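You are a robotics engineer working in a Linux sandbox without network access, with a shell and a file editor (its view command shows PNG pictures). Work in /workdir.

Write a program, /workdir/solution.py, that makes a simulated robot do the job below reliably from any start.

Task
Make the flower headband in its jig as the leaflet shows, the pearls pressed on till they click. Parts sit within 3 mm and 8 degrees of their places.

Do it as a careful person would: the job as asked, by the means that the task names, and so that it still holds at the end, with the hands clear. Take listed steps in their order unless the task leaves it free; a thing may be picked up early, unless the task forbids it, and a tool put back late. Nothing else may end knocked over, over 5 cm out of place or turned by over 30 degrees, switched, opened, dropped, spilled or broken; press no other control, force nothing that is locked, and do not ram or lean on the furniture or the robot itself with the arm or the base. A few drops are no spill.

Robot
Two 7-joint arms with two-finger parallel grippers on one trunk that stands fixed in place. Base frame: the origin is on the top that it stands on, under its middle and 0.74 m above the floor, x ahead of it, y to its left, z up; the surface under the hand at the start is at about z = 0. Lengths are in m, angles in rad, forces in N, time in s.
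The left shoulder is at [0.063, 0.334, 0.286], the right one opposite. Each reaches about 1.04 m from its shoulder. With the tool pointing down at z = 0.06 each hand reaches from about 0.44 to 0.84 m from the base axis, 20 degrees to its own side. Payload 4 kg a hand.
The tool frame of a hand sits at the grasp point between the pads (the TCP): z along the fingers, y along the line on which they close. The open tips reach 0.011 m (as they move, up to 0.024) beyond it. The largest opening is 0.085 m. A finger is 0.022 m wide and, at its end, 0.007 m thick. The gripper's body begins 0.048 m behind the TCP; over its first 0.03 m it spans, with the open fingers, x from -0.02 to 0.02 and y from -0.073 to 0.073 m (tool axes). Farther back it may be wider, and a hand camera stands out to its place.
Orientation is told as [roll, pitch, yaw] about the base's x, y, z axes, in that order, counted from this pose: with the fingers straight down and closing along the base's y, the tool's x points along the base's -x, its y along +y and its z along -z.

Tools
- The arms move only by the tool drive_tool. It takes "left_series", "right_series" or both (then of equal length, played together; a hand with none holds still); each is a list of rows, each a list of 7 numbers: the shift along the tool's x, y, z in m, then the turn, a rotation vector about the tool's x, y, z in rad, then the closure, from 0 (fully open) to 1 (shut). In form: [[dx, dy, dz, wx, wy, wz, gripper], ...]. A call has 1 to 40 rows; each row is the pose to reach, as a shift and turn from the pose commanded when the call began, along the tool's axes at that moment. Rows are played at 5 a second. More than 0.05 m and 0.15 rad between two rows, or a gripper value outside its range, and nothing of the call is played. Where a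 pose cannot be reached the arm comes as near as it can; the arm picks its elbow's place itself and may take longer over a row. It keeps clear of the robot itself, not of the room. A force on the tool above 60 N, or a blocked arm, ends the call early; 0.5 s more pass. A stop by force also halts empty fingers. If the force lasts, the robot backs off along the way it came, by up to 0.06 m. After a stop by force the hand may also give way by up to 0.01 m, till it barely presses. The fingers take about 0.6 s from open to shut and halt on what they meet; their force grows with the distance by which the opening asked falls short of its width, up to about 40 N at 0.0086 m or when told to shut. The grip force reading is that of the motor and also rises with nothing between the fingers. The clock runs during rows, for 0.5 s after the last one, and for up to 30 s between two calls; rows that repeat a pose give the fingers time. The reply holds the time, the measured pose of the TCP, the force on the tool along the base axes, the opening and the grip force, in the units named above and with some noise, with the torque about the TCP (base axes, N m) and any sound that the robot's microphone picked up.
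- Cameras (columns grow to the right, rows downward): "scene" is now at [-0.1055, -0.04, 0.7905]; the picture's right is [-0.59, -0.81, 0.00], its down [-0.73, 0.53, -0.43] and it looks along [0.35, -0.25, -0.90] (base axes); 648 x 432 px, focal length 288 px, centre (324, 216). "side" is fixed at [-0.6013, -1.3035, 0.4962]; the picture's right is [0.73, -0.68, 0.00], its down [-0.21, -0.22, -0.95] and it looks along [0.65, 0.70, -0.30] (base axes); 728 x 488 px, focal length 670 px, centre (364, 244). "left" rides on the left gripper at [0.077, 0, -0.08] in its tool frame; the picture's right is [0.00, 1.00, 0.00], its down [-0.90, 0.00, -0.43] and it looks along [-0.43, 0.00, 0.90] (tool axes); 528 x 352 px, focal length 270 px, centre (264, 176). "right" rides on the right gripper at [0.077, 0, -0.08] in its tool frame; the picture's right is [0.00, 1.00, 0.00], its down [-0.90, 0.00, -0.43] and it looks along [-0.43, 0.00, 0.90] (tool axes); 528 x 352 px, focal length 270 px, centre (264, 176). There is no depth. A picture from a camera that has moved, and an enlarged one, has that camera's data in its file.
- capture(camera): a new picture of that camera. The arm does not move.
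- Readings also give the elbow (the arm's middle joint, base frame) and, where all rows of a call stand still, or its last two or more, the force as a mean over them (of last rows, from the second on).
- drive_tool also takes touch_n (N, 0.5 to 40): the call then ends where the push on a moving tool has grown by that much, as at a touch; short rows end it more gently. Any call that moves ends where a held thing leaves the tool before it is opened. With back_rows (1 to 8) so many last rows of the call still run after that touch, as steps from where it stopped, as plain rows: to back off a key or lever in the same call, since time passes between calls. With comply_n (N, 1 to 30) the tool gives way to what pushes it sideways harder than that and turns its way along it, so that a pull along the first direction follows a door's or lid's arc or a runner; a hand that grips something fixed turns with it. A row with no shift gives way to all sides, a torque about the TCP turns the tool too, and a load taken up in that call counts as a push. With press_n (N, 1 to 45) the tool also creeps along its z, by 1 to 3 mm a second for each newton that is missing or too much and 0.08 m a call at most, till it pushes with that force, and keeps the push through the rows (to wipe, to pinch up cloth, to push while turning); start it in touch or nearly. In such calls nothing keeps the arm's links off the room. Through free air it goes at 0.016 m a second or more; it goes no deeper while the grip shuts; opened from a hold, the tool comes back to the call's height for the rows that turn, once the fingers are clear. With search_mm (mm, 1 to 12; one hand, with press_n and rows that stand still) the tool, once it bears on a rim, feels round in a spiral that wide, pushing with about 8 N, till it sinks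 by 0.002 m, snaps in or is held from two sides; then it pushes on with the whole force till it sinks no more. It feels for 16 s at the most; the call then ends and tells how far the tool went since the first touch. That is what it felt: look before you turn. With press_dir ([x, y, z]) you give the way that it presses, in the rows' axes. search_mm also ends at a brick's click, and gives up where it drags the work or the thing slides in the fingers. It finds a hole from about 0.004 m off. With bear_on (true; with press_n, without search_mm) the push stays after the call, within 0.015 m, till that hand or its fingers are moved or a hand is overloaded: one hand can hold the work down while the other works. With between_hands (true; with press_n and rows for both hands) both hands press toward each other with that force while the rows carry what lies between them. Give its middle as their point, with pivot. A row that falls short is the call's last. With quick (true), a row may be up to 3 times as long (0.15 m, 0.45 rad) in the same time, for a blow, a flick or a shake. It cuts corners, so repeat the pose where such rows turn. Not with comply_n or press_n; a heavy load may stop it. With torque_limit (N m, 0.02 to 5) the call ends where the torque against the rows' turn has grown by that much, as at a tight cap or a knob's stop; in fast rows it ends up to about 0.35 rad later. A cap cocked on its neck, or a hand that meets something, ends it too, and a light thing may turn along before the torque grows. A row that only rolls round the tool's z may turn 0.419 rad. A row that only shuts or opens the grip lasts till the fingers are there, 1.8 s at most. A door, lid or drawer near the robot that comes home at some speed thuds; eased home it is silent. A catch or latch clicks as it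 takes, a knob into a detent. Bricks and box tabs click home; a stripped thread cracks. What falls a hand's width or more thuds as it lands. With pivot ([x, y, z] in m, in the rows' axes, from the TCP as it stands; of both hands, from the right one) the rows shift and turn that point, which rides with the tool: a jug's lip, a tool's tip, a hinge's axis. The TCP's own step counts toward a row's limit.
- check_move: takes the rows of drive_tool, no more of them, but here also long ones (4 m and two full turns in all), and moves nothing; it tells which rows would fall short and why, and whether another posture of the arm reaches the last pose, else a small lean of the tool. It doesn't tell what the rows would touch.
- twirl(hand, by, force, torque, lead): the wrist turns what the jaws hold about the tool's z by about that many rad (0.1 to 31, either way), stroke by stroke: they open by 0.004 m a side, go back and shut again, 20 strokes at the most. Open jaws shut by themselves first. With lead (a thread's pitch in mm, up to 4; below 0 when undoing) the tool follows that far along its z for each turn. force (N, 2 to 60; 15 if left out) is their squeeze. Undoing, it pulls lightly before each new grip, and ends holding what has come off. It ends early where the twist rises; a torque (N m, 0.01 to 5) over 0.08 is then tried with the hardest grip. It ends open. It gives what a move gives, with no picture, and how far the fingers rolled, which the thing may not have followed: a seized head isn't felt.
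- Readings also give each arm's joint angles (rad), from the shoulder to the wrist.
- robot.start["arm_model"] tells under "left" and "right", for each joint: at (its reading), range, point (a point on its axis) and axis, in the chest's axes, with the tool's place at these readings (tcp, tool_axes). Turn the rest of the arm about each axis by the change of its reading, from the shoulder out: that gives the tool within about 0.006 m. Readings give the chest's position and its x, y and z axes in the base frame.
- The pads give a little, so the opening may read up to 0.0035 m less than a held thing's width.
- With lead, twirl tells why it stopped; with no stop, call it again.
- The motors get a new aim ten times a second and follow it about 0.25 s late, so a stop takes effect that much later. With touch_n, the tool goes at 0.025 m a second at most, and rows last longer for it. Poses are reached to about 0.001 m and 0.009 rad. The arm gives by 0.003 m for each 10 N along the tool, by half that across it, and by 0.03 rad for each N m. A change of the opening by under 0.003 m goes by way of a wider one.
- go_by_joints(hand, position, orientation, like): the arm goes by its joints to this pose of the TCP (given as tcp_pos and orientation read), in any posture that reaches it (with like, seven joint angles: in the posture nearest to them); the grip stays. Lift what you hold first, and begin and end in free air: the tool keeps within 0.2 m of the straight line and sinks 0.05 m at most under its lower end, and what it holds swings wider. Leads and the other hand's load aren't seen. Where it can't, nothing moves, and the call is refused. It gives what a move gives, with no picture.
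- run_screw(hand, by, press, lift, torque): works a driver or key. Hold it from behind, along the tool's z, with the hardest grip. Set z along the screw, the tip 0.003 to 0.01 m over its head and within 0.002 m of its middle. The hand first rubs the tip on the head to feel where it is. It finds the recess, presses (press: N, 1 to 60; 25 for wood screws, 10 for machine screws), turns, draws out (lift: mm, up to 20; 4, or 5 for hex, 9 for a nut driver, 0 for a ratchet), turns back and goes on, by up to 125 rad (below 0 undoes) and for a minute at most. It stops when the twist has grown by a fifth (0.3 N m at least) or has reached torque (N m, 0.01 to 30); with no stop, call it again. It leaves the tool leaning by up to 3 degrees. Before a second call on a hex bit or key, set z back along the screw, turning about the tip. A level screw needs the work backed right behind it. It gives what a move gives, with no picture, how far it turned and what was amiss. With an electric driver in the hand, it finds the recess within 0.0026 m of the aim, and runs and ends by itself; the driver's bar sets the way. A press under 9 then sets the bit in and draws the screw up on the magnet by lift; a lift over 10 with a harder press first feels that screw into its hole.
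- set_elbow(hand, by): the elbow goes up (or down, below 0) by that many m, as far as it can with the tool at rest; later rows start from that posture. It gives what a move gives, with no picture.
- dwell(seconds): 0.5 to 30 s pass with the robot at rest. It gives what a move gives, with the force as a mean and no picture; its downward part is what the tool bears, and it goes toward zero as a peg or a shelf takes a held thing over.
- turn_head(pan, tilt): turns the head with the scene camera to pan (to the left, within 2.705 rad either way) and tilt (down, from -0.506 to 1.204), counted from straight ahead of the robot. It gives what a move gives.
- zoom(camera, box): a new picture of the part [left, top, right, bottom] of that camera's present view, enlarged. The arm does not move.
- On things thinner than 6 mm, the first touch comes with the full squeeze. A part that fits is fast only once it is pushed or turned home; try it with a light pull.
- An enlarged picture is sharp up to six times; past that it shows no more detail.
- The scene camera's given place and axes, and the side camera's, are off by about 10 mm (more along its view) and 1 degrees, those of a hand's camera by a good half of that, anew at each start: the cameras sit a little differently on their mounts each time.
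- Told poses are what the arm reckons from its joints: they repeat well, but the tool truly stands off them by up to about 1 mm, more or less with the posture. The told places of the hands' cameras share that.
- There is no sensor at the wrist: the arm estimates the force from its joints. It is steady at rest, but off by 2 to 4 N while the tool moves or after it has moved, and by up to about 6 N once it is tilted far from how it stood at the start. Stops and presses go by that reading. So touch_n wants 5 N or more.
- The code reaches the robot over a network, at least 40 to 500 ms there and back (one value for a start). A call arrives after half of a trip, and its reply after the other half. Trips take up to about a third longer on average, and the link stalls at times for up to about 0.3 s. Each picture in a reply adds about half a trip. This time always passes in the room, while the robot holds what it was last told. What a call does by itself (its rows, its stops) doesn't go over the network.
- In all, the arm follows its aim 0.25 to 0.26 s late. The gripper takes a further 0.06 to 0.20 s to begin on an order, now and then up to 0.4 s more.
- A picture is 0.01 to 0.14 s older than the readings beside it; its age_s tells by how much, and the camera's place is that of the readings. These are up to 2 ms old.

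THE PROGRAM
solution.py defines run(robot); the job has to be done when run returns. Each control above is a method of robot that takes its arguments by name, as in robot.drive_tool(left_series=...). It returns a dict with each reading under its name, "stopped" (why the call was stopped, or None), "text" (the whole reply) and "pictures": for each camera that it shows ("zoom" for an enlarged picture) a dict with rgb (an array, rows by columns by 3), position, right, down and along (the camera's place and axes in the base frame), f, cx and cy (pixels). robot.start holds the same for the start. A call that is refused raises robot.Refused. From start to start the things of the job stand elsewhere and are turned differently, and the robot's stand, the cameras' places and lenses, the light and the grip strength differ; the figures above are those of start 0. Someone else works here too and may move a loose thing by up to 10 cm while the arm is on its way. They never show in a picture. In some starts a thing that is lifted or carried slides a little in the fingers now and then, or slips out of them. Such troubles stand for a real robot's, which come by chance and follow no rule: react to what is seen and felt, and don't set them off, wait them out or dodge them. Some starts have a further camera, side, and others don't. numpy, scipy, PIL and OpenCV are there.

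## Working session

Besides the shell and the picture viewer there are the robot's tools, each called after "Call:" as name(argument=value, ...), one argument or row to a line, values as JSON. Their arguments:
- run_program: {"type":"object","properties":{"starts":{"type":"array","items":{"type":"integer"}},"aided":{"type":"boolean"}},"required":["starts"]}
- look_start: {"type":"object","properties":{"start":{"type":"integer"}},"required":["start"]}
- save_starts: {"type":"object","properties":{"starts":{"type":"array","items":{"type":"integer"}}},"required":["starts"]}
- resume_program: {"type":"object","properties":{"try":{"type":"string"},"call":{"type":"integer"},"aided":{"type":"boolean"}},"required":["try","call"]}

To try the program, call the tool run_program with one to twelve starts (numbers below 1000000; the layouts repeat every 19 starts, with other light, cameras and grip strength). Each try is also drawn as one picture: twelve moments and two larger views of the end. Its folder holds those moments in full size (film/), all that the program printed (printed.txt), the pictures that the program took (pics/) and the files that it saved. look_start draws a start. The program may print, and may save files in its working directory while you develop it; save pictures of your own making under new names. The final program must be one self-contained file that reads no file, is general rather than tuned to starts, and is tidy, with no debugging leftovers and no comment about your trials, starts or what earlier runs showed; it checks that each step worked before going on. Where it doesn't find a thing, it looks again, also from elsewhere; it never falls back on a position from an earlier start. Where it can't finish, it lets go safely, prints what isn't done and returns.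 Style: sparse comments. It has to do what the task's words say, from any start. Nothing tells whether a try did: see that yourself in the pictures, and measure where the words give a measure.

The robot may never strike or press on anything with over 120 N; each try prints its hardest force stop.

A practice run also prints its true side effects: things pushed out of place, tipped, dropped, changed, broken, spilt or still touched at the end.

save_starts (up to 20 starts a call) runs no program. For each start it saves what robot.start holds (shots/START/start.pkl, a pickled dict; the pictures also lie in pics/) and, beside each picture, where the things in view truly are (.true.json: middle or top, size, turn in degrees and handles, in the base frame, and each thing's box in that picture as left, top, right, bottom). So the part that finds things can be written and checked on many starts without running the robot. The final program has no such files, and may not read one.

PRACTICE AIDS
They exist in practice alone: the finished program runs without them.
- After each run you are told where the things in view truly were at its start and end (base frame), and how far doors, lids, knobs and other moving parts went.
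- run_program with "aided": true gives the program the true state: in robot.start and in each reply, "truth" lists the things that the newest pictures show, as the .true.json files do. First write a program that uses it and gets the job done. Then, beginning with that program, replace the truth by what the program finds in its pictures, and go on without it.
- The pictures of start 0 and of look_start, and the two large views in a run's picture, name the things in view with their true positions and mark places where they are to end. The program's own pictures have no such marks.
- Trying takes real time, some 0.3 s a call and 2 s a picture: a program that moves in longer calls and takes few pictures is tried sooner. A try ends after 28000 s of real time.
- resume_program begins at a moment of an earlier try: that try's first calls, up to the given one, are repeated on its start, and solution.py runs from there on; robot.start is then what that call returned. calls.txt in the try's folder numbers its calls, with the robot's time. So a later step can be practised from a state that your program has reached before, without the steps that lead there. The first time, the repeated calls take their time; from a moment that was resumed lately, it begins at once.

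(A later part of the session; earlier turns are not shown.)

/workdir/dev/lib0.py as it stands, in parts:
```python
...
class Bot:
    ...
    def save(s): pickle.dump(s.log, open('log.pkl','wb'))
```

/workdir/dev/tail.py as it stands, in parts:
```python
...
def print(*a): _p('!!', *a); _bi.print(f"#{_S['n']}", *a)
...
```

Call:
run_program(
  starts=[400,401,402,403,404,405,406,407,408,409,410,411],
)

```text
start 400: the program ran to its end; ended at 481 s after 372 calls; force stops 0; side effects: none; picture: runs/031_start400/film.png
truly, at the start (base frame, m): headband middle [0.192, 0.153, 0.019], turned 77.0 degrees; leaf ring middle [0.284, -0.327, 0.023], turned -97.0 degrees; large petal ring middle [0.207, -0.386, 0.023], turned -97.0 degrees; small petal ring middle [0.293, -0.26, 0.023], turned -97.0 degrees; medium petal ring middle [0.225, -0.251, 0.023], turned -97.0 degrees; small petal ring middle [0.276, -0.395, 0.023], turned -97.0 degrees; medium petal ring middle [0.359, -0.268, 0.023], turned -97.0 degrees; small petal ring middle [0.216, -0.319, 0.023], turned -97.0 degrees; snap pearl middle [0.381, 0.151, 0.027], turned 100.0 degrees; snap pearl middle [0.39, 0.101, 0.027], turned 100.0 degrees; snap pearl middle [0.399, 0.052, 0.027], turned 100.0 degrees; leaflet middle [0.549, -0.103, 0.133], turned -87.0 degrees; petal board middle [0.281, -0.327, 0.013], turned -97.0 degrees; pearl board middle [0.39, 0.101, 0.012], turned -80.0 degrees
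truly, at the end (base frame, m): headband middle [0.292, -0.075, 0.031], turned -90.0 degrees; leaf ring middle [0.347, -0.075, 0.029], turned -90.0 degrees; large petal ring middle [0.347, -0.075, 0.035], turned -90.0 degrees; small petal ring middle [0.347, -0.075, 0.041], turned -90.0 degrees; medium petal ring middle [0.325, -0.022, 0.029], turned -90.0 degrees; small petal ring middle [0.325, -0.022, 0.035], turned -90.0 degrees; medium petal ring middle [0.326, -0.128, 0.029], turned -90.0 degrees; small petal ring middle [0.326, -0.128, 0.035], turned -90.0 degrees; snap pearl middle [0.326, -0.128, 0.045], turned 71.0 degrees; snap pearl middle [0.347, -0.075, 0.051], turned 115.0 degrees; snap pearl middle [0.325, -0.021, 0.045], turned 116.0 degrees

start 401: the program ran to its end; ended at 738 s after 655 calls; force stops 0; side effects: none; picture: runs/031_start401/film.png
truly, at the start (base frame, m): headband middle [0.204, -0.163, 0.019], turned -158.0 degrees; leaf ring middle [0.193, -0.685, 0.023], turned -120.0 degrees; large petal ring middle [0.099, -0.71, 0.023], turned -120.0 degrees; small petal ring middle [0.227, -0.627, 0.023], turned -120.0 degrees; medium petal ring middle [0.167, -0.592, 0.023], turned -120.0 degrees; small petal ring middle [0.158, -0.744, 0.023], turned -120.0 degrees; medium petal ring middle [0.285, -0.66, 0.023], turned -120.0 degrees; small petal ring middle [0.133, -0.651, 0.023], turned -120.0 degrees; snap pearl middle [0.497, -0.204, 0.027], turned 62.0 degrees; snap pearl middle [0.473, -0.248, 0.027], turned 62.0 degrees; snap pearl middle [0.45, -0.292, 0.027], turned 62.0 degrees; screw finial middle [0.382, 0.015, 0.03], turned 90.0 degrees; barrel bead middle [0.334, 0.015, 0.028], turned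 -90.0 degrees; round bead middle [0.382, 0.065, 0.028], turned -90.0 degrees; spacer bead middle [0.334, 0.065, 0.024], turned -90.0 degrees; spacer bead middle [0.286, 0.015, 0.024], turned -90.0 degrees
truly, at the end (base frame, m): headband middle [0.292, -0.475, 0.031], turned -90.0 degrees; leaf ring middle [0.348, -0.475, 0.029], turned -90.0 degrees; large petal ring middle [0.347, -0.475, 0.035], turned -90.0 degrees; small petal ring middle [0.347, -0.475, 0.041], turned -90.0 degrees; medium petal ring middle [0.325, -0.421, 0.029], turned -90.0 degrees; small petal ring middle [0.326, -0.528, 0.035], turned -90.0 degrees; medium petal ring middle [0.326, -0.528, 0.029], turned -90.0 degrees; small petal ring middle [0.325, -0.422, 0.035], turned -30.0 degrees; snap pearl middle [0.325, -0.421, 0.045], turned -152.0 degrees; snap pearl middle [0.326, -0.528, 0.045], turned 19.0 degrees; snap pearl middle [0.347, -0.475, 0.051], turned 36.0 degrees
pearl (left): it slipped out of the fingers; looking again

start 402: the program ran to its end; ended at 521 s after 442 calls; force stops 0; side effects: none; picture: runs/031_start402/film.png
truly, at the start (base frame, m): headband middle [0.206, 0.189, 0.019], turned -152.0 degrees; leaf ring middle [0.312, -0.352, 0.023], turned -119.0 degrees; large petal ring middle [0.219, -0.378, 0.023], turned -119.0 degrees; small petal ring middle [0.345, -0.293, 0.023], turned -119.0 degrees; medium petal ring middle [0.285, -0.259, 0.023], turned -119.0 degrees; small petal ring middle [0.279, -0.412, 0.023], turned -119.0 degrees; medium petal ring middle [0.404, -0.325, 0.023], turned -119.0 degrees; small petal ring middle [0.252, -0.319, 0.023], turned -119.0 degrees; snap pearl middle [0.41, 0.208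, 0.027], turned 91.0 degrees; snap pearl middle [0.411, 0.158, 0.027], turned 91.0 degrees; snap pearl middle [0.412, 0.108, 0.027], turned 91.0 degrees; leaflet middle [0.593, -0.003, 0.133], turned -80.0 degrees; charm board middle [0.335, -0.885, 0.012], turned -90.0 degrees; pearl board middle [0.411, 0.158, 0.012], turned -89.0 degrees; hair tie card middle [0.388, -1.07, 0.036], turned -90.0 degrees
truly, at the end (base frame, m): headband middle [0.292, -0.075, 0.031], turned -89.0 degrees; leaf ring middle [0.347, -0.074, 0.029], turned -135.0 degrees; large petal ring middle [0.347, -0.075, 0.035], turned -90.0 degrees; small petal ring middle [0.347, -0.075, 0.041], turned -89.0 degrees; medium petal ring middle [0.325, -0.021, 0.029], turned -88.0 degrees; small petal ring middle [0.325, -0.022, 0.035], turned -27.0 degrees; medium petal ring middle [0.326, -0.129, 0.029], turned -89.0 degrees; small petal ring middle [0.326, -0.129, 0.035], turned -89.0 degrees; snap pearl middle [0.325, -0.022, 0.045], turned 62.0 degrees; snap pearl middle [0.347, -0.075, 0.051], turned 62.0 degrees; snap pearl middle [0.326, -0.129, 0.045], turned 61.0 degrees

start 403: the program ran to its end; ended at 488 s after 380 calls; force stops 0; side effects: none; picture: runs/031_start403/film.png
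truly, at the start (base frame, m): headband middle [0.196, 0.304, 0.019], turned -1.0 degrees; leaf ring middle [0.312, -0.243, 0.023], turned -107.0 degrees; large petal ring middle [0.226, -0.287, 0.023], turned -107.0 degrees; small petal ring middle [0.332, -0.178, 0.023], turned -107.0 degrees; medium petal ring middle [0.266, -0.157, 0.023], turned -107.0 degrees; small petal ring middle [0.292, -0.308, 0.023], turned -107.0 degrees; medium petal ring middle [0.396, -0.198, 0.023], turned -107.0 degrees; small petal ring middle [0.246, -0.222, 0.023], turned -107.0 degrees; snap pearl middle [0.373, 0.237, 0.027], turned 104.0 degrees; snap pearl middle [0.385, 0.189, 0.027], turned 104.0 degrees; snap pearl middle [0.398, 0.141, 0.027], turned 104.0 degrees; leaflet middle [0.584, 0.058, 0.133], turned -93.0 degrees; pearl board middle [0.385, 0.189, 0.012], turned -76.0 degrees; petal board middle [0.309, -0.242, 0.013], turned -107.0 degrees; screw finial middle [0.382, 0.515, 0.03], turned 90.0 degrees
truly, at the end (base frame, m): headband middle [0.292, 0.026, 0.031], turned -90.0 degrees; leaf ring middle [0.347, 0.026, 0.029], turned -45.0 degrees; large petal ring middle [0.347, 0.026, 0.035], turned -90.0 degrees; small petal ring middle [0.347, 0.026, 0.041], turned -90.0 degrees; medium petal ring middle [0.326, 0.079, 0.029], turned -93.0 degrees; small petal ring middle [0.326, 0.079, 0.035], turned -89.0 degrees; medium petal ring middle [0.326, -0.028, 0.029], turned -90.0 degrees; small petal ring middle [0.326, -0.028, 0.035], turned -90.0 degrees; snap pearl middle [0.326, -0.028, 0.045], turned 74.0 degrees; snap pearl middle [0.326, 0.079, 0.045], turned 87.0 degrees; snap pearl middle [0.347, 0.026, 0.051], turned 90.0 degrees

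start 404: the program ran to its end; ended at 554 s after 399 calls; force stops 0; side effects: none; picture: runs/031_start404/film.png
truly, at the start (base frame, m): headband middle [0.235, 0.299, 0.019], turned -4.0 degrees; leaf ring middle [0.159, -0.142, 0.023], turned -87.0 degrees; large petal ring middle [0.093, -0.213, 0.023], turned -87.0 degrees; small petal ring middle [0.156, -0.074, 0.023], turned -87.0 degrees; medium petal ring middle [0.087, -0.077, 0.023], turned -87.0 degrees; small petal ring middle [0.162, -0.21, 0.023], turned -87.0 degrees; medium petal ring middle [0.223, -0.071, 0.023], turned -87.0 degrees; small petal ring middle [0.09, -0.145, 0.023], turned -87.0 degrees; snap pearl middle [0.36, 0.332, 0.027], turned 90.0 degrees; snap pearl middle [0.36, 0.282, 0.027], turned 90.0 degrees; snap pearl middle [0.36, 0.232, 0.027], turned 90.0 degrees; leaflet middle [0.54, 0.073, 0.133], turned -87.0 degrees; pearl board middle [0.36, 0.282, 0.012], turned -90.0 degrees; screw finial middle [0.332, 0.565, 0.03], turned 90.0 degrees; barrel bead middle [0.284, 0.565, 0.028], turned -90.0 degrees; round bead middle [0.332, 0.615, 0.028], turned -90.0 degrees
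truly, at the end (base frame, m): headband middle [0.242, 0.076, 0.031], turned -90.0 degrees; leaf ring middle [0.297, 0.076, 0.029], turned -45.0 degrees; large petal ring middle [0.297, 0.076, 0.035], turned -90.0 degrees; small petal ring middle [0.297, 0.076, 0.041], turned -46.0 degrees; medium petal ring middle [0.275, 0.13, 0.029], turned -93.0 degrees; small petal ring middle [0.275, 0.13, 0.035], turned -30.0 degrees; medium petal ring middle [0.276, 0.022, 0.029], turned -90.0 degrees; small petal ring middle [0.275, 0.022, 0.035], turned -30.0 degrees; snap pearl middle [0.297, 0.076, 0.051], turned 44.0 degrees; snap pearl middle [0.275, 0.129, 0.045], turned 60.0 degrees; snap pearl middle [0.276, 0.022, 0.045], turned 61.0 degrees; screw finial middle [0.188, 0.615, 0.03], turned 90.0 degrees; round bead middle [0.188, 0.565, 0.028], turned -90.0 degrees; round bead middle [0.188, 0.665, 0.028], turned -90.0 degrees
purple (left): it slipped out of the fingers; looking again

start 405: the program ran to its end; ended at 502 s after 377 calls; force stops 0; side effects: none; picture: runs/031_start405/film.png
truly, at the start (base frame, m): headband middle [0.031, -0.169, 0.019], turned -139.0 degrees; leaf ring middle [0.388, -0.39, 0.023], turned -40.0 degrees; large petal ring middle [0.396, -0.486, 0.023], turned -40.0 degrees; small petal ring middle [0.336, -0.346, 0.023], turned -40.0 degrees; medium petal ring middle [0.292, -0.399, 0.023], turned -40.0 degrees; small petal ring middle [0.44, -0.433, 0.023], turned -40.0 degrees; medium petal ring middle [0.379, -0.295, 0.023], turned -40.0 degrees; small petal ring middle [0.344, -0.443, 0.023], turned -40.0 degrees; snap pearl middle [0.053, 0.149, 0.027], turned 148.0 degrees; snap pearl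 middle [0.096, 0.123, 0.027], turned 148.0 degrees; snap pearl middle [0.138, 0.096, 0.027], turned 148.0 degrees; petal board middle [0.386, -0.392, 0.013], turned -40.0 degrees; leaflet middle [0.393, 0.151, 0.133], turned -54.0 degrees
truly, at the end (base frame, m): headband middle [0.26, -0.129, 0.031], turned -46.0 degrees; leaf ring middle [0.299, -0.091, 0.029], turned 44.0 degrees; large petal ring middle [0.299, -0.091, 0.035], turned 14.0 degrees; small petal ring middle [0.299, -0.091, 0.041], turned -1.0 degrees; medium petal ring middle [0.246, -0.068, 0.029], turned 25.0 degrees; small petal ring middle [0.322, -0.145, 0.035], turned 15.0 degrees; medium petal ring middle [0.322, -0.144, 0.029], turned -46.0 degrees; small petal ring middle [0.247, -0.068, 0.035], turned 15.0 degrees; snap pearl middle [0.321, -0.144, 0.045], turned 87.0 degrees; snap pearl middle [0.247, -0.068, 0.045], turned 119.0 degrees; snap pearl middle [0.3, -0.091, 0.051], turned 117.0 degrees; leaflet middle [0.393, 0.151, 0.133], turned -54.0 degrees

start 406: the program ran to its end; ended at 547 s after 380 calls; force stops 0; side effects: none; picture: runs/031_start406/film.png
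truly, at the start (base frame, m): headband middle [0.214, 0.283, 0.019], turned 155.0 degrees; leaf ring middle [0.278, -0.249, 0.023], turned -82.0 degrees; large petal ring middle [0.219, -0.325, 0.023], turned -82.0 degrees; small petal ring middle [0.269, -0.181, 0.023], turned -82.0 degrees; medium petal ring middle [0.2, -0.191, 0.023], turned -82.0 degrees; small petal ring middle [0.287, -0.316, 0.023], turned -82.0 degrees; medium petal ring middle [0.335, -0.172, 0.023], turned -82.0 degrees; small petal ring middle [0.21, -0.258, 0.023], turned -82.0 degrees; snap pearl middle [0.384, 0.349, 0.027], turned 99.0 degrees; snap pearl middle [0.391, 0.3, 0.027], turned 99.0 degrees; snap pearl middle [0.399, 0.25, 0.027], turned 99.0 degrees; pearl board middle [0.391, 0.3, 0.012], turned -81.0 degrees; leaflet middle [0.57, 0.018, 0.133], turned -80.0 degrees; screw finial middle [0.382, 0.515, 0.03], turned 90.0 degrees; petal board middle [0.275, -0.249, 0.013], turned -82.0 degrees; barrel bead middle [0.334, 0.515, 0.028], turned -90.0 degrees
truly, at the end (base frame, m): headband middle [0.292, 0.026, 0.031], turned -90.0 degrees; leaf ring middle [0.347, 0.026, 0.029], turned -90.0 degrees; large petal ring middle [0.347, 0.026, 0.035], turned -30.0 degrees; small petal ring middle [0.347, 0.026, 0.041], turned -45.0 degrees; medium petal ring middle [0.325, 0.079, 0.029], turned -17.0 degrees; small petal ring middle [0.325, -0.027, 0.035], turned -90.0 degrees; medium petal ring middle [0.325, -0.028, 0.029], turned -90.0 degrees; small petal ring middle [0.325, 0.079, 0.035], turned -30.0 degrees; snap pearl middle [0.325, -0.028, 0.045], turned 39.0 degrees; snap pearl middle [0.347, 0.026, 0.051], turned 54.0 degrees; snap pearl middle [0.325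, 0.079, 0.045], turned 69.0 degrees

start 407: the program ran to its end; ended at 508 s after 424 calls; force stops 0; side effects: none; picture: runs/031_start407/film.png
truly, at the start (base frame, m): headband middle [0.19, -0.104, 0.019], turned 43.0 degrees; leaf ring middle [0.238, -0.635, 0.023], turned -115.0 degrees; large petal ring middle [0.147, -0.668, 0.023], turned -115.0 degrees; small petal ring middle [0.267, -0.574, 0.023], turned -115.0 degrees; medium petal ring middle [0.204, -0.545, 0.023], turned -115.0 degrees; small petal ring middle [0.21, -0.697, 0.023], turned -115.0 degrees; medium petal ring middle [0.328, -0.602, 0.023], turned -115.0 degrees; small petal ring middle [0.176, -0.606, 0.023], turned -115.0 degrees; snap pearl middle [0.432, -0.095, 0.027], turned 96.0 degrees; snap pearl middle [0.437, -0.144, 0.027], turned 96.0 degrees; snap pearl middle [0.442, -0.194, 0.027], turned 96.0 degrees; pearl board middle [0.437, -0.144, 0.012], turned -84.0 degrees; screw finial middle [0.382, 0.115, 0.03], turned 90.0 degrees; petal board middle [0.236, -0.634, 0.013], turned -115.0 degrees; round bead middle [0.382, 0.165, 0.028], turned -90.0 degrees; barrel bead middle [0.334, 0.115, 0.028], turned -90.0 degrees
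truly, at the end (base frame, m): headband middle [0.292, -0.375, 0.031], turned -90.0 degrees; leaf ring middle [0.347, -0.375, 0.029], turned -46.0 degrees; large petal ring middle [0.347, -0.375, 0.035], turned -30.0 degrees; small petal ring middle [0.347, -0.375, 0.041], turned -90.0 degrees; medium petal ring middle [0.325, -0.321, 0.029], turned -91.0 degrees; small petal ring middle [0.325, -0.428, 0.035], turned -89.0 degrees; medium petal ring middle [0.325, -0.428, 0.029], turned -89.0 degrees; small petal ring middle [0.326, -0.322, 0.035], turned -31.0 degrees; snap pearl middle [0.326, -0.322, 0.045], turned 66.0 degrees; snap pearl middle [0.325, -0.429, 0.045], turned 51.0 degrees; snap pearl middle [0.347, -0.375, 0.051], turned 66.0 degrees

start 408: the program ran to its end; ended at 601 s after 383 calls; force stops 0; side effects: none; picture: runs/031_start408/film.png
truly, at the start (base frame, m): headband middle [0.133, 0.145, 0.019], turned -18.0 degrees; leaf ring middle [0.299, -0.363, 0.023], turned -95.0 degrees; large petal ring middle [0.224, -0.424, 0.023], turned -95.0 degrees; small petal ring middle [0.305, -0.295, 0.023], turned -95.0 degrees; medium petal ring middle [0.236, -0.289, 0.023], turned -95.0 degrees; small petal ring middle [0.293, -0.431, 0.023], turned -95.0 degrees; medium petal ring middle [0.372, -0.301, 0.023], turned -95.0 degrees; small petal ring middle [0.23, -0.357, 0.023], turned -95.0 degrees; snap pearl middle [0.372, 0.198, 0.027], turned 91.0 degrees; snap pearl middle [0.373, 0.148, 0.027], turned 91.0 degrees; snap pearl middle [0.373, 0.098, 0.027], turned 91.0 degrees; pearl board middle [0.373, 0.148, 0.012], turned -89.0 degrees; petal board middle [0.296, -0.363, 0.013], turned -95.0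 degrees; leaflet middle [0.572, -0.146, 0.133], turned -101.0 degrees
truly, at the end (base frame, m): headband middle [0.292, -0.075, 0.031], turned -90.0 degrees; leaf ring middle [0.347, -0.075, 0.029], turned -89.0 degrees; large petal ring middle [0.347, -0.075, 0.035], turned -31.0 degrees; small petal ring middle [0.347, -0.075, 0.041], turned -47.0 degrees; medium petal ring middle [0.325, -0.022, 0.029], turned -90.0 degrees; small petal ring middle [0.325, -0.022, 0.035], turned -31.0 degrees; medium petal ring middle [0.325, -0.129, 0.029], turned -90.0 degrees; small petal ring middle [0.325, -0.129, 0.035], turned -90.0 degrees; snap pearl middle [0.326, -0.022, 0.045], turned 75.0 degrees; snap pearl middle [0.325, -0.129, 0.045], turned 74.0 degrees; snap pearl middle [0.347, -0.075, 0.051], turned 76.0 degrees

start 409: the program ran to its end; ended at 423 s after 378 calls; force stops 0; side effects: none; picture: runs/031_start409/film.png
truly, at the start (base frame, m): headband middle [0.173, 0.173, 0.019], turned -176.0 degrees; leaf ring middle [0.315, -0.465, 0.023], turned -122.0 degrees; large petal ring middle [0.221, -0.487, 0.023], turned -122.0 degrees; small petal ring middle [0.351, -0.407, 0.023], turned -122.0 degrees; medium petal ring middle [0.292, -0.371, 0.023], turned -122.0 degrees; small petal ring middle [0.279, -0.523, 0.023], turned -122.0 degrees; medium petal ring middle [0.408, -0.442, 0.023], turned -122.0 degrees; small petal ring middle [0.256, -0.429, 0.023], turned -122.0 degrees; snap pearl middle [0.394, 0.011, 0.027], turned 101.0 degrees; snap pearl middle [0.403, -0.038, 0.027], turned 101.0 degrees; snap pearl middle [0.413, -0.088, 0.027], turned 101.0 degrees; pearl board middle [0.403, -0.038,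 0.012], turned -79.0 degrees; petal board middle [0.312, -0.463, 0.013], turned -122.0 degrees; leaflet middle [0.599, -0.232, 0.133], turned -96.0 degrees; screw finial middle [0.382, 0.315, 0.03], turned 90.0 degrees; barrel bead middle [0.334, 0.315, 0.028], turned -90.0 degrees
truly, at the end (base frame, m): headband middle [0.292, -0.175, 0.031], turned -89.0 degrees; leaf ring middle [0.347, -0.174, 0.029], turned -44.0 degrees; large petal ring middle [0.347, -0.174, 0.035], turned -29.0 degrees; small petal ring middle [0.347, -0.174, 0.041], turned -89.0 degrees; medium petal ring middle [0.325, -0.121, 0.029], turned -89.0 degrees; small petal ring middle [0.327, -0.228, 0.035], turned -89.0 degrees; medium petal ring middle [0.326, -0.228, 0.029], turned -88.0 degrees; small petal ring middle [0.325, -0.121, 0.035], turned -28.0 degrees; snap pearl middle [0.326, -0.228, 0.045], turned 72.0 degrees; snap pearl middle [0.347, -0.174, 0.051], turned 87.0 degrees; snap pearl middle [0.325, -0.121, 0.045], turned 101.0 degrees

start 410: the program ran to its end; ended at 502 s after 364 calls; force stops 0; side effects: none; picture: runs/031_start410/film.png
truly, at the start (base frame, m): headband middle [0.249, 0.43, 0.019], turned -56.0 degrees; leaf ring middle [0.196, -0.133, 0.023], turned -72.0 degrees; large petal ring middle [0.152, -0.22, 0.023], turned -72.0 degrees; small petal ring middle [0.175, -0.069, 0.023], turned -72.0 degrees; medium petal ring middle [0.11, -0.091, 0.023], turned -72.0 degrees; small petal ring middle [0.218, -0.198, 0.023], turned -72.0 degrees; medium petal ring middle [0.239, -0.048, 0.023], turned -72.0 degrees; small petal ring middle [0.131, -0.155, 0.023], turned -72.0 degrees; snap pearl middle [0.395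, 0.447, 0.027], turned 98.0 degrees; snap pearl middle [0.402, 0.397, 0.027], turned 98.0 degrees; snap pearl middle [0.409, 0.348, 0.027], turned 98.0 degrees; leaflet middle [0.555, 0.076, 0.133], turned -87.0 degrees; screw finial middle [0.382, 0.615, 0.03], turned 90.0 degrees; barrel bead middle [0.334, 0.615, 0.028], turned -90.0 degrees; round bead middle [0.382, 0.665, 0.028], turned -90.0 degrees; spacer bead middle [0.334, 0.665, 0.024], turned -90.0 degrees
truly, at the end (base frame, m): headband middle [0.292, 0.125, 0.031], turned -90.0 degrees; leaf ring middle [0.348, 0.125, 0.029], turned -45.0 degrees; large petal ring middle [0.347, 0.124, 0.035], turned -30.0 degrees; small petal ring middle [0.347, 0.124, 0.041], turned -45.0 degrees; medium petal ring middle [0.326, 0.178, 0.029], turned -19.0 degrees; small petal ring middle [0.326, 0.178, 0.035], turned -30.0 degrees; medium petal ring middle [0.325, 0.071, 0.029], turned -18.0 degrees; small petal ring middle [0.325, 0.071, 0.035], turned -31.0 degrees; snap pearl middle [0.326, 0.178, 0.045], turned 52.0 degrees; snap pearl middle [0.325, 0.071, 0.045], turned 37.0 degrees; snap pearl middle [0.347, 0.124, 0.051], turned 54.0 degrees

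start 411: the program ran to its end; ended at 646 s after 438 calls; force stops 0; side effects: none; picture: runs/031_start411/film.png
truly, at the start (base frame, m): headband middle [0.108, -0.176, 0.019], turned -26.0 degrees; leaf ring middle [0.279, -0.637, 0.023], turned -69.0 degrees; large petal ring middle [0.239, -0.725, 0.023], turned -69.0 degrees; small petal ring middle [0.255, -0.573, 0.023], turned -69.0 degrees; medium petal ring middle [0.191, -0.598, 0.023], turned -69.0 degrees; small petal ring middle [0.303, -0.701, 0.023], turned -69.0 degrees; medium petal ring middle [0.318, -0.55, 0.023], turned -69.0 degrees; small petal ring middle [0.215, -0.661, 0.023], turned -69.0 degrees; snap pearl middle [0.355, -0.073, 0.027], turned 86.0 degrees; snap pearl middle [0.352, -0.123, 0.027], turned 86.0 degrees; snap pearl middle [0.348, -0.173, 0.027], turned 86.0 degrees; petal board middle [0.276, -0.638, 0.013], turned -69.0 degrees; pearl board middle [0.352, -0.123, 0.012], turned -94.0 degrees; screw finial middle [0.382, 0.115, 0.03], turned 90.0 degrees; barrel bead middle [0.334, 0.115, 0.028], turned -90.0 degrees; spacer bead middle [0.286, 0.115, 0.024], turned -90.0 degrees
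truly, at the end (base frame, m): headband middle [0.292, -0.374, 0.031], turned -90.0 degrees; leaf ring middle [0.347, -0.374, 0.029], turned 1.0 degrees; large petal ring middle [0.347, -0.374, 0.035], turned -29.0 degrees; small petal ring middle [0.347, -0.374, 0.041], turned -45.0 degrees; medium petal ring middle [0.325, -0.321, 0.029], turned -17.0 degrees; small petal ring middle [0.326, -0.427, 0.035], turned -29.0 degrees; medium petal ring middle [0.326, -0.427, 0.029], turned -17.0 degrees; small petal ring middle [0.325, -0.321, 0.035], turned -30.0 degrees; snap pearl middle [0.347, -0.374, 0.051], turned 56.0 degrees
```

View /workdir/runs/031_start411/film.png

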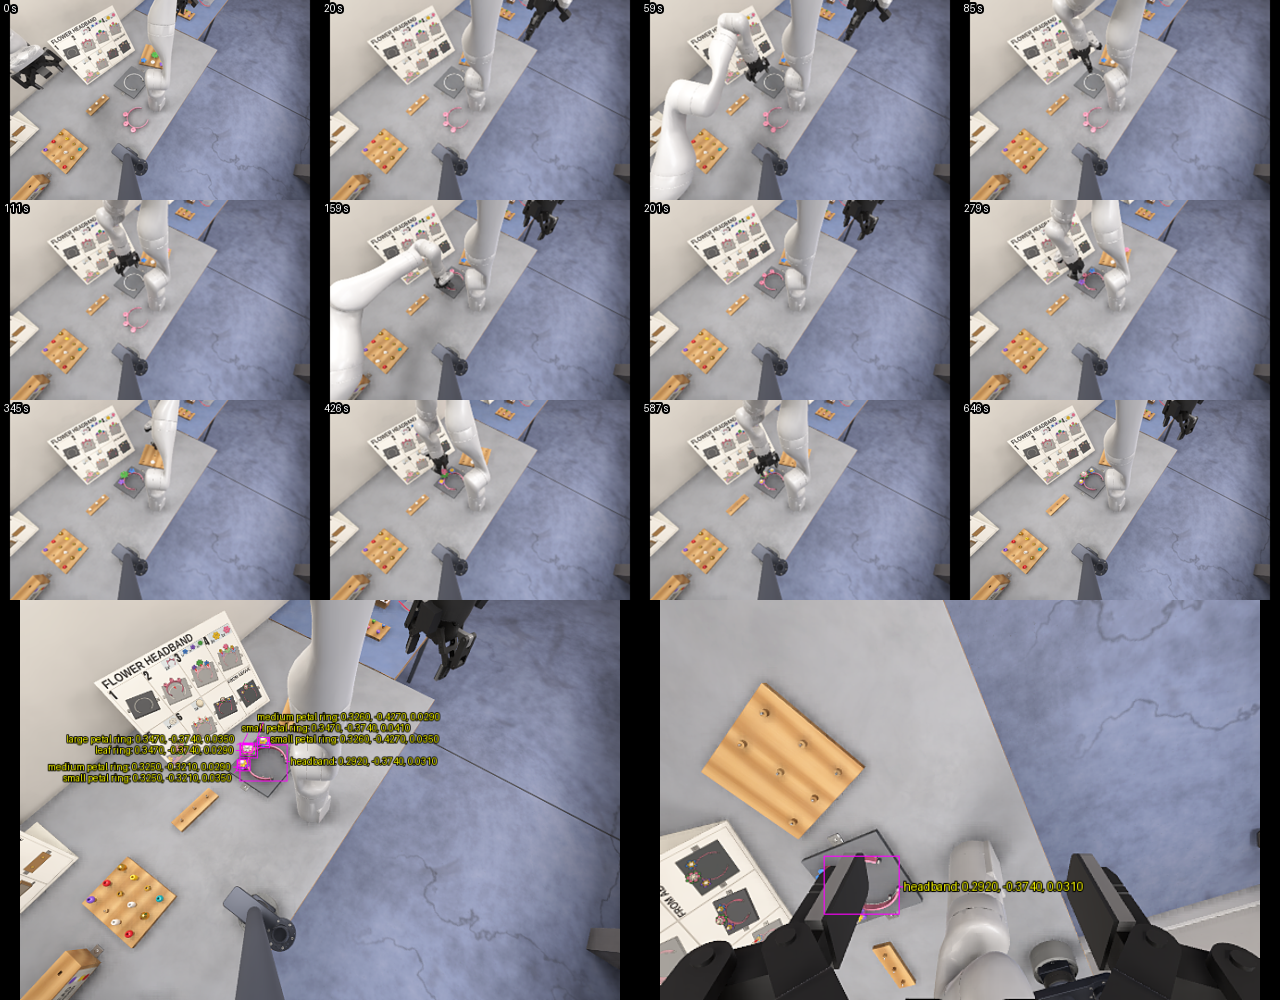

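```bash
cd /workdir; ls runs/031_start411 runs/031_start411/film; ls runs/031_start411/pics | tail -30; cat runs/031_start411/printed.txt; grep -ci "snap" runs/031_start411/calls.txt; tail -45 runs/031_start411/calls.txt | cut -c1-160
```

```text
runs/031_start411:
calls.txt
film
film.png
pics
printed.txt
solution.py

runs/031_start411/film:
00_0s.png
01_20s.png
02_59s.png
03_85s.png
04_111s.png
05_159s.png
06_201s.png
07_279s.png
08_345s.png
09_426s.png
10_587s.png
11_646s.png
468_zoom.json
468_zoom.png
471_zoom.json
471_zoom.png
472_zoom.json
472_zoom.png
473_zoom.json
473_zoom.png
474_zoom.json
474_zoom.png
475_zoom.json
475_zoom.png
476_zoom.json
476_zoom.png
477_zoom.json
477_zoom.png
478_zoom.json
478_zoom.png
479_zoom.json
479_zoom.png
480_zoom.json
480_zoom.png
481_zoom.json
481_zoom.png
482_zoom.json
482_zoom.png
483_zoom.json
483_zoom.png
484_zoom.json
484_zoom.png
0
394 599.2 s drive_tool
395 600.6 s drive_tool
396 602.5 s drive_tool
397 604.4 s drive_tool
398 604.7 s check_move
399 606.6 s drive_tool
400 607.0 s zoom
401 607.7 s zoom
402 608.3 s zoom
403 609.0 s zoom
404 610.0 s check_move
405 610.4 s check_move
406 612.3 s drive_tool
407 612.7 s zoom
408 614.5 s drive_tool
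409 616.0 s drive_tool
410 618.1 s drive_tool
411 619.9 s drive_tool
412 621.4 s drive_tool
413 623.2 s drive_tool
414 625.0 s drive_tool
415 625.5 s check_move
416 627.4 s drive_tool
417 627.8 s zoom
418 628.4 s zoom
419 629.1 s zoom
420 629.8 s zoom
421 630.4 s check_move
422 631.7 s drive_tool
423 632.1 s zoom
424 632.8 s zoom
425 633.6 s zoom
426 634.2 s zoom
427 634.9 s zoom
428 635.6 s zoom
429 636.2 s zoom
430 637.0 s zoom
431 637.6 s zoom
432 638.3 s zoom
433 639.0 s zoom
434 639.8 s zoom
435 640.5 s zoom
436 641.1 s zoom
437 641.8 s check_move
438 646.2 s drive_tool
```

```bash
cd /workdir; python3 - <<'EOF'
from PIL import Image
import glob
fs=sorted(glob.glob('runs/031_start411/pics/*_zoom.png'))
pick=[fs[-14],fs[-3],fs[-2],fs[-1]]
ims=[Image.open(f).convert('RGB') for f in pick]
w,h=ims[0].size
M=Image.new('RGB',(2*w,2*h))
for i,im in enumerate(ims): M.paste(im,((i%2)*w,(i//2)*h))
M.save('dev/a.png'); print(pick)
EOF
awk '{print $4}' runs/031_start401/calls.txt | sort | uniq -c
```

```text
['runs/031_start411/pics/471_zoom.png', 'runs/031_start411/pics/482_zoom.png', 'runs/031_start411/pics/483_zoom.png', 'runs/031_start411/pics/484_zoom.png']
     22 capture
    119 check_move
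    333 drive_tool
      8 go_by_joints
    173 zoom
```

View /workdir/dev/a.png

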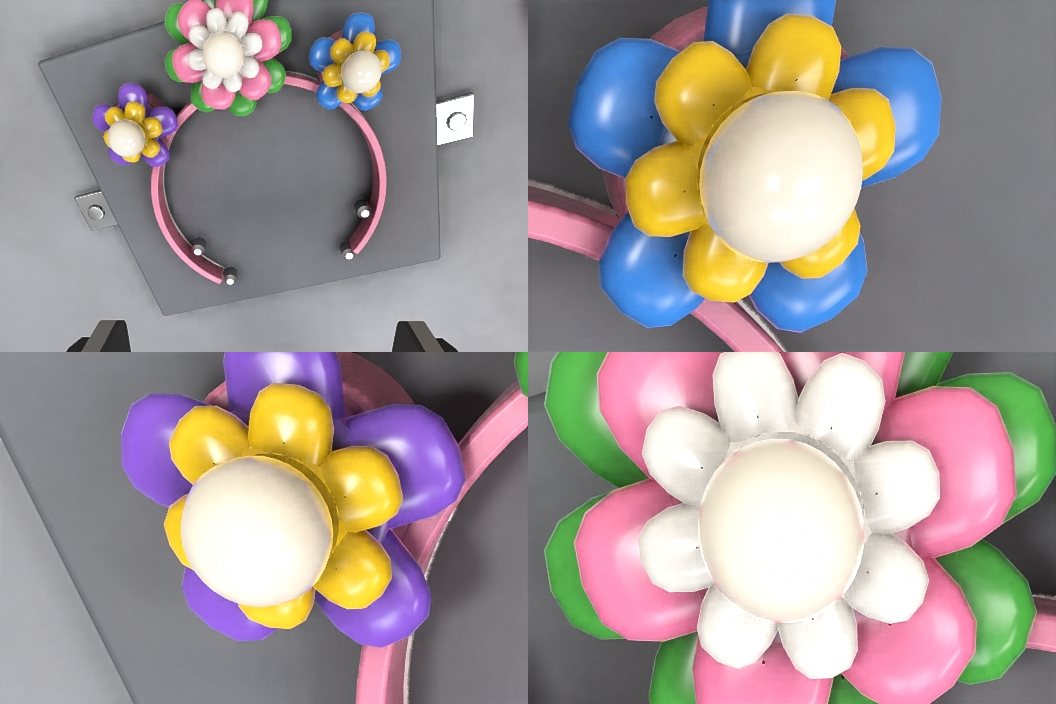

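```bash
cd /workdir; md5sum solution.py; cp solution.py dev/final_v9.py
```

```text
1f4a3c126dd82b23eb12165e09f4f22f  solution.py
```

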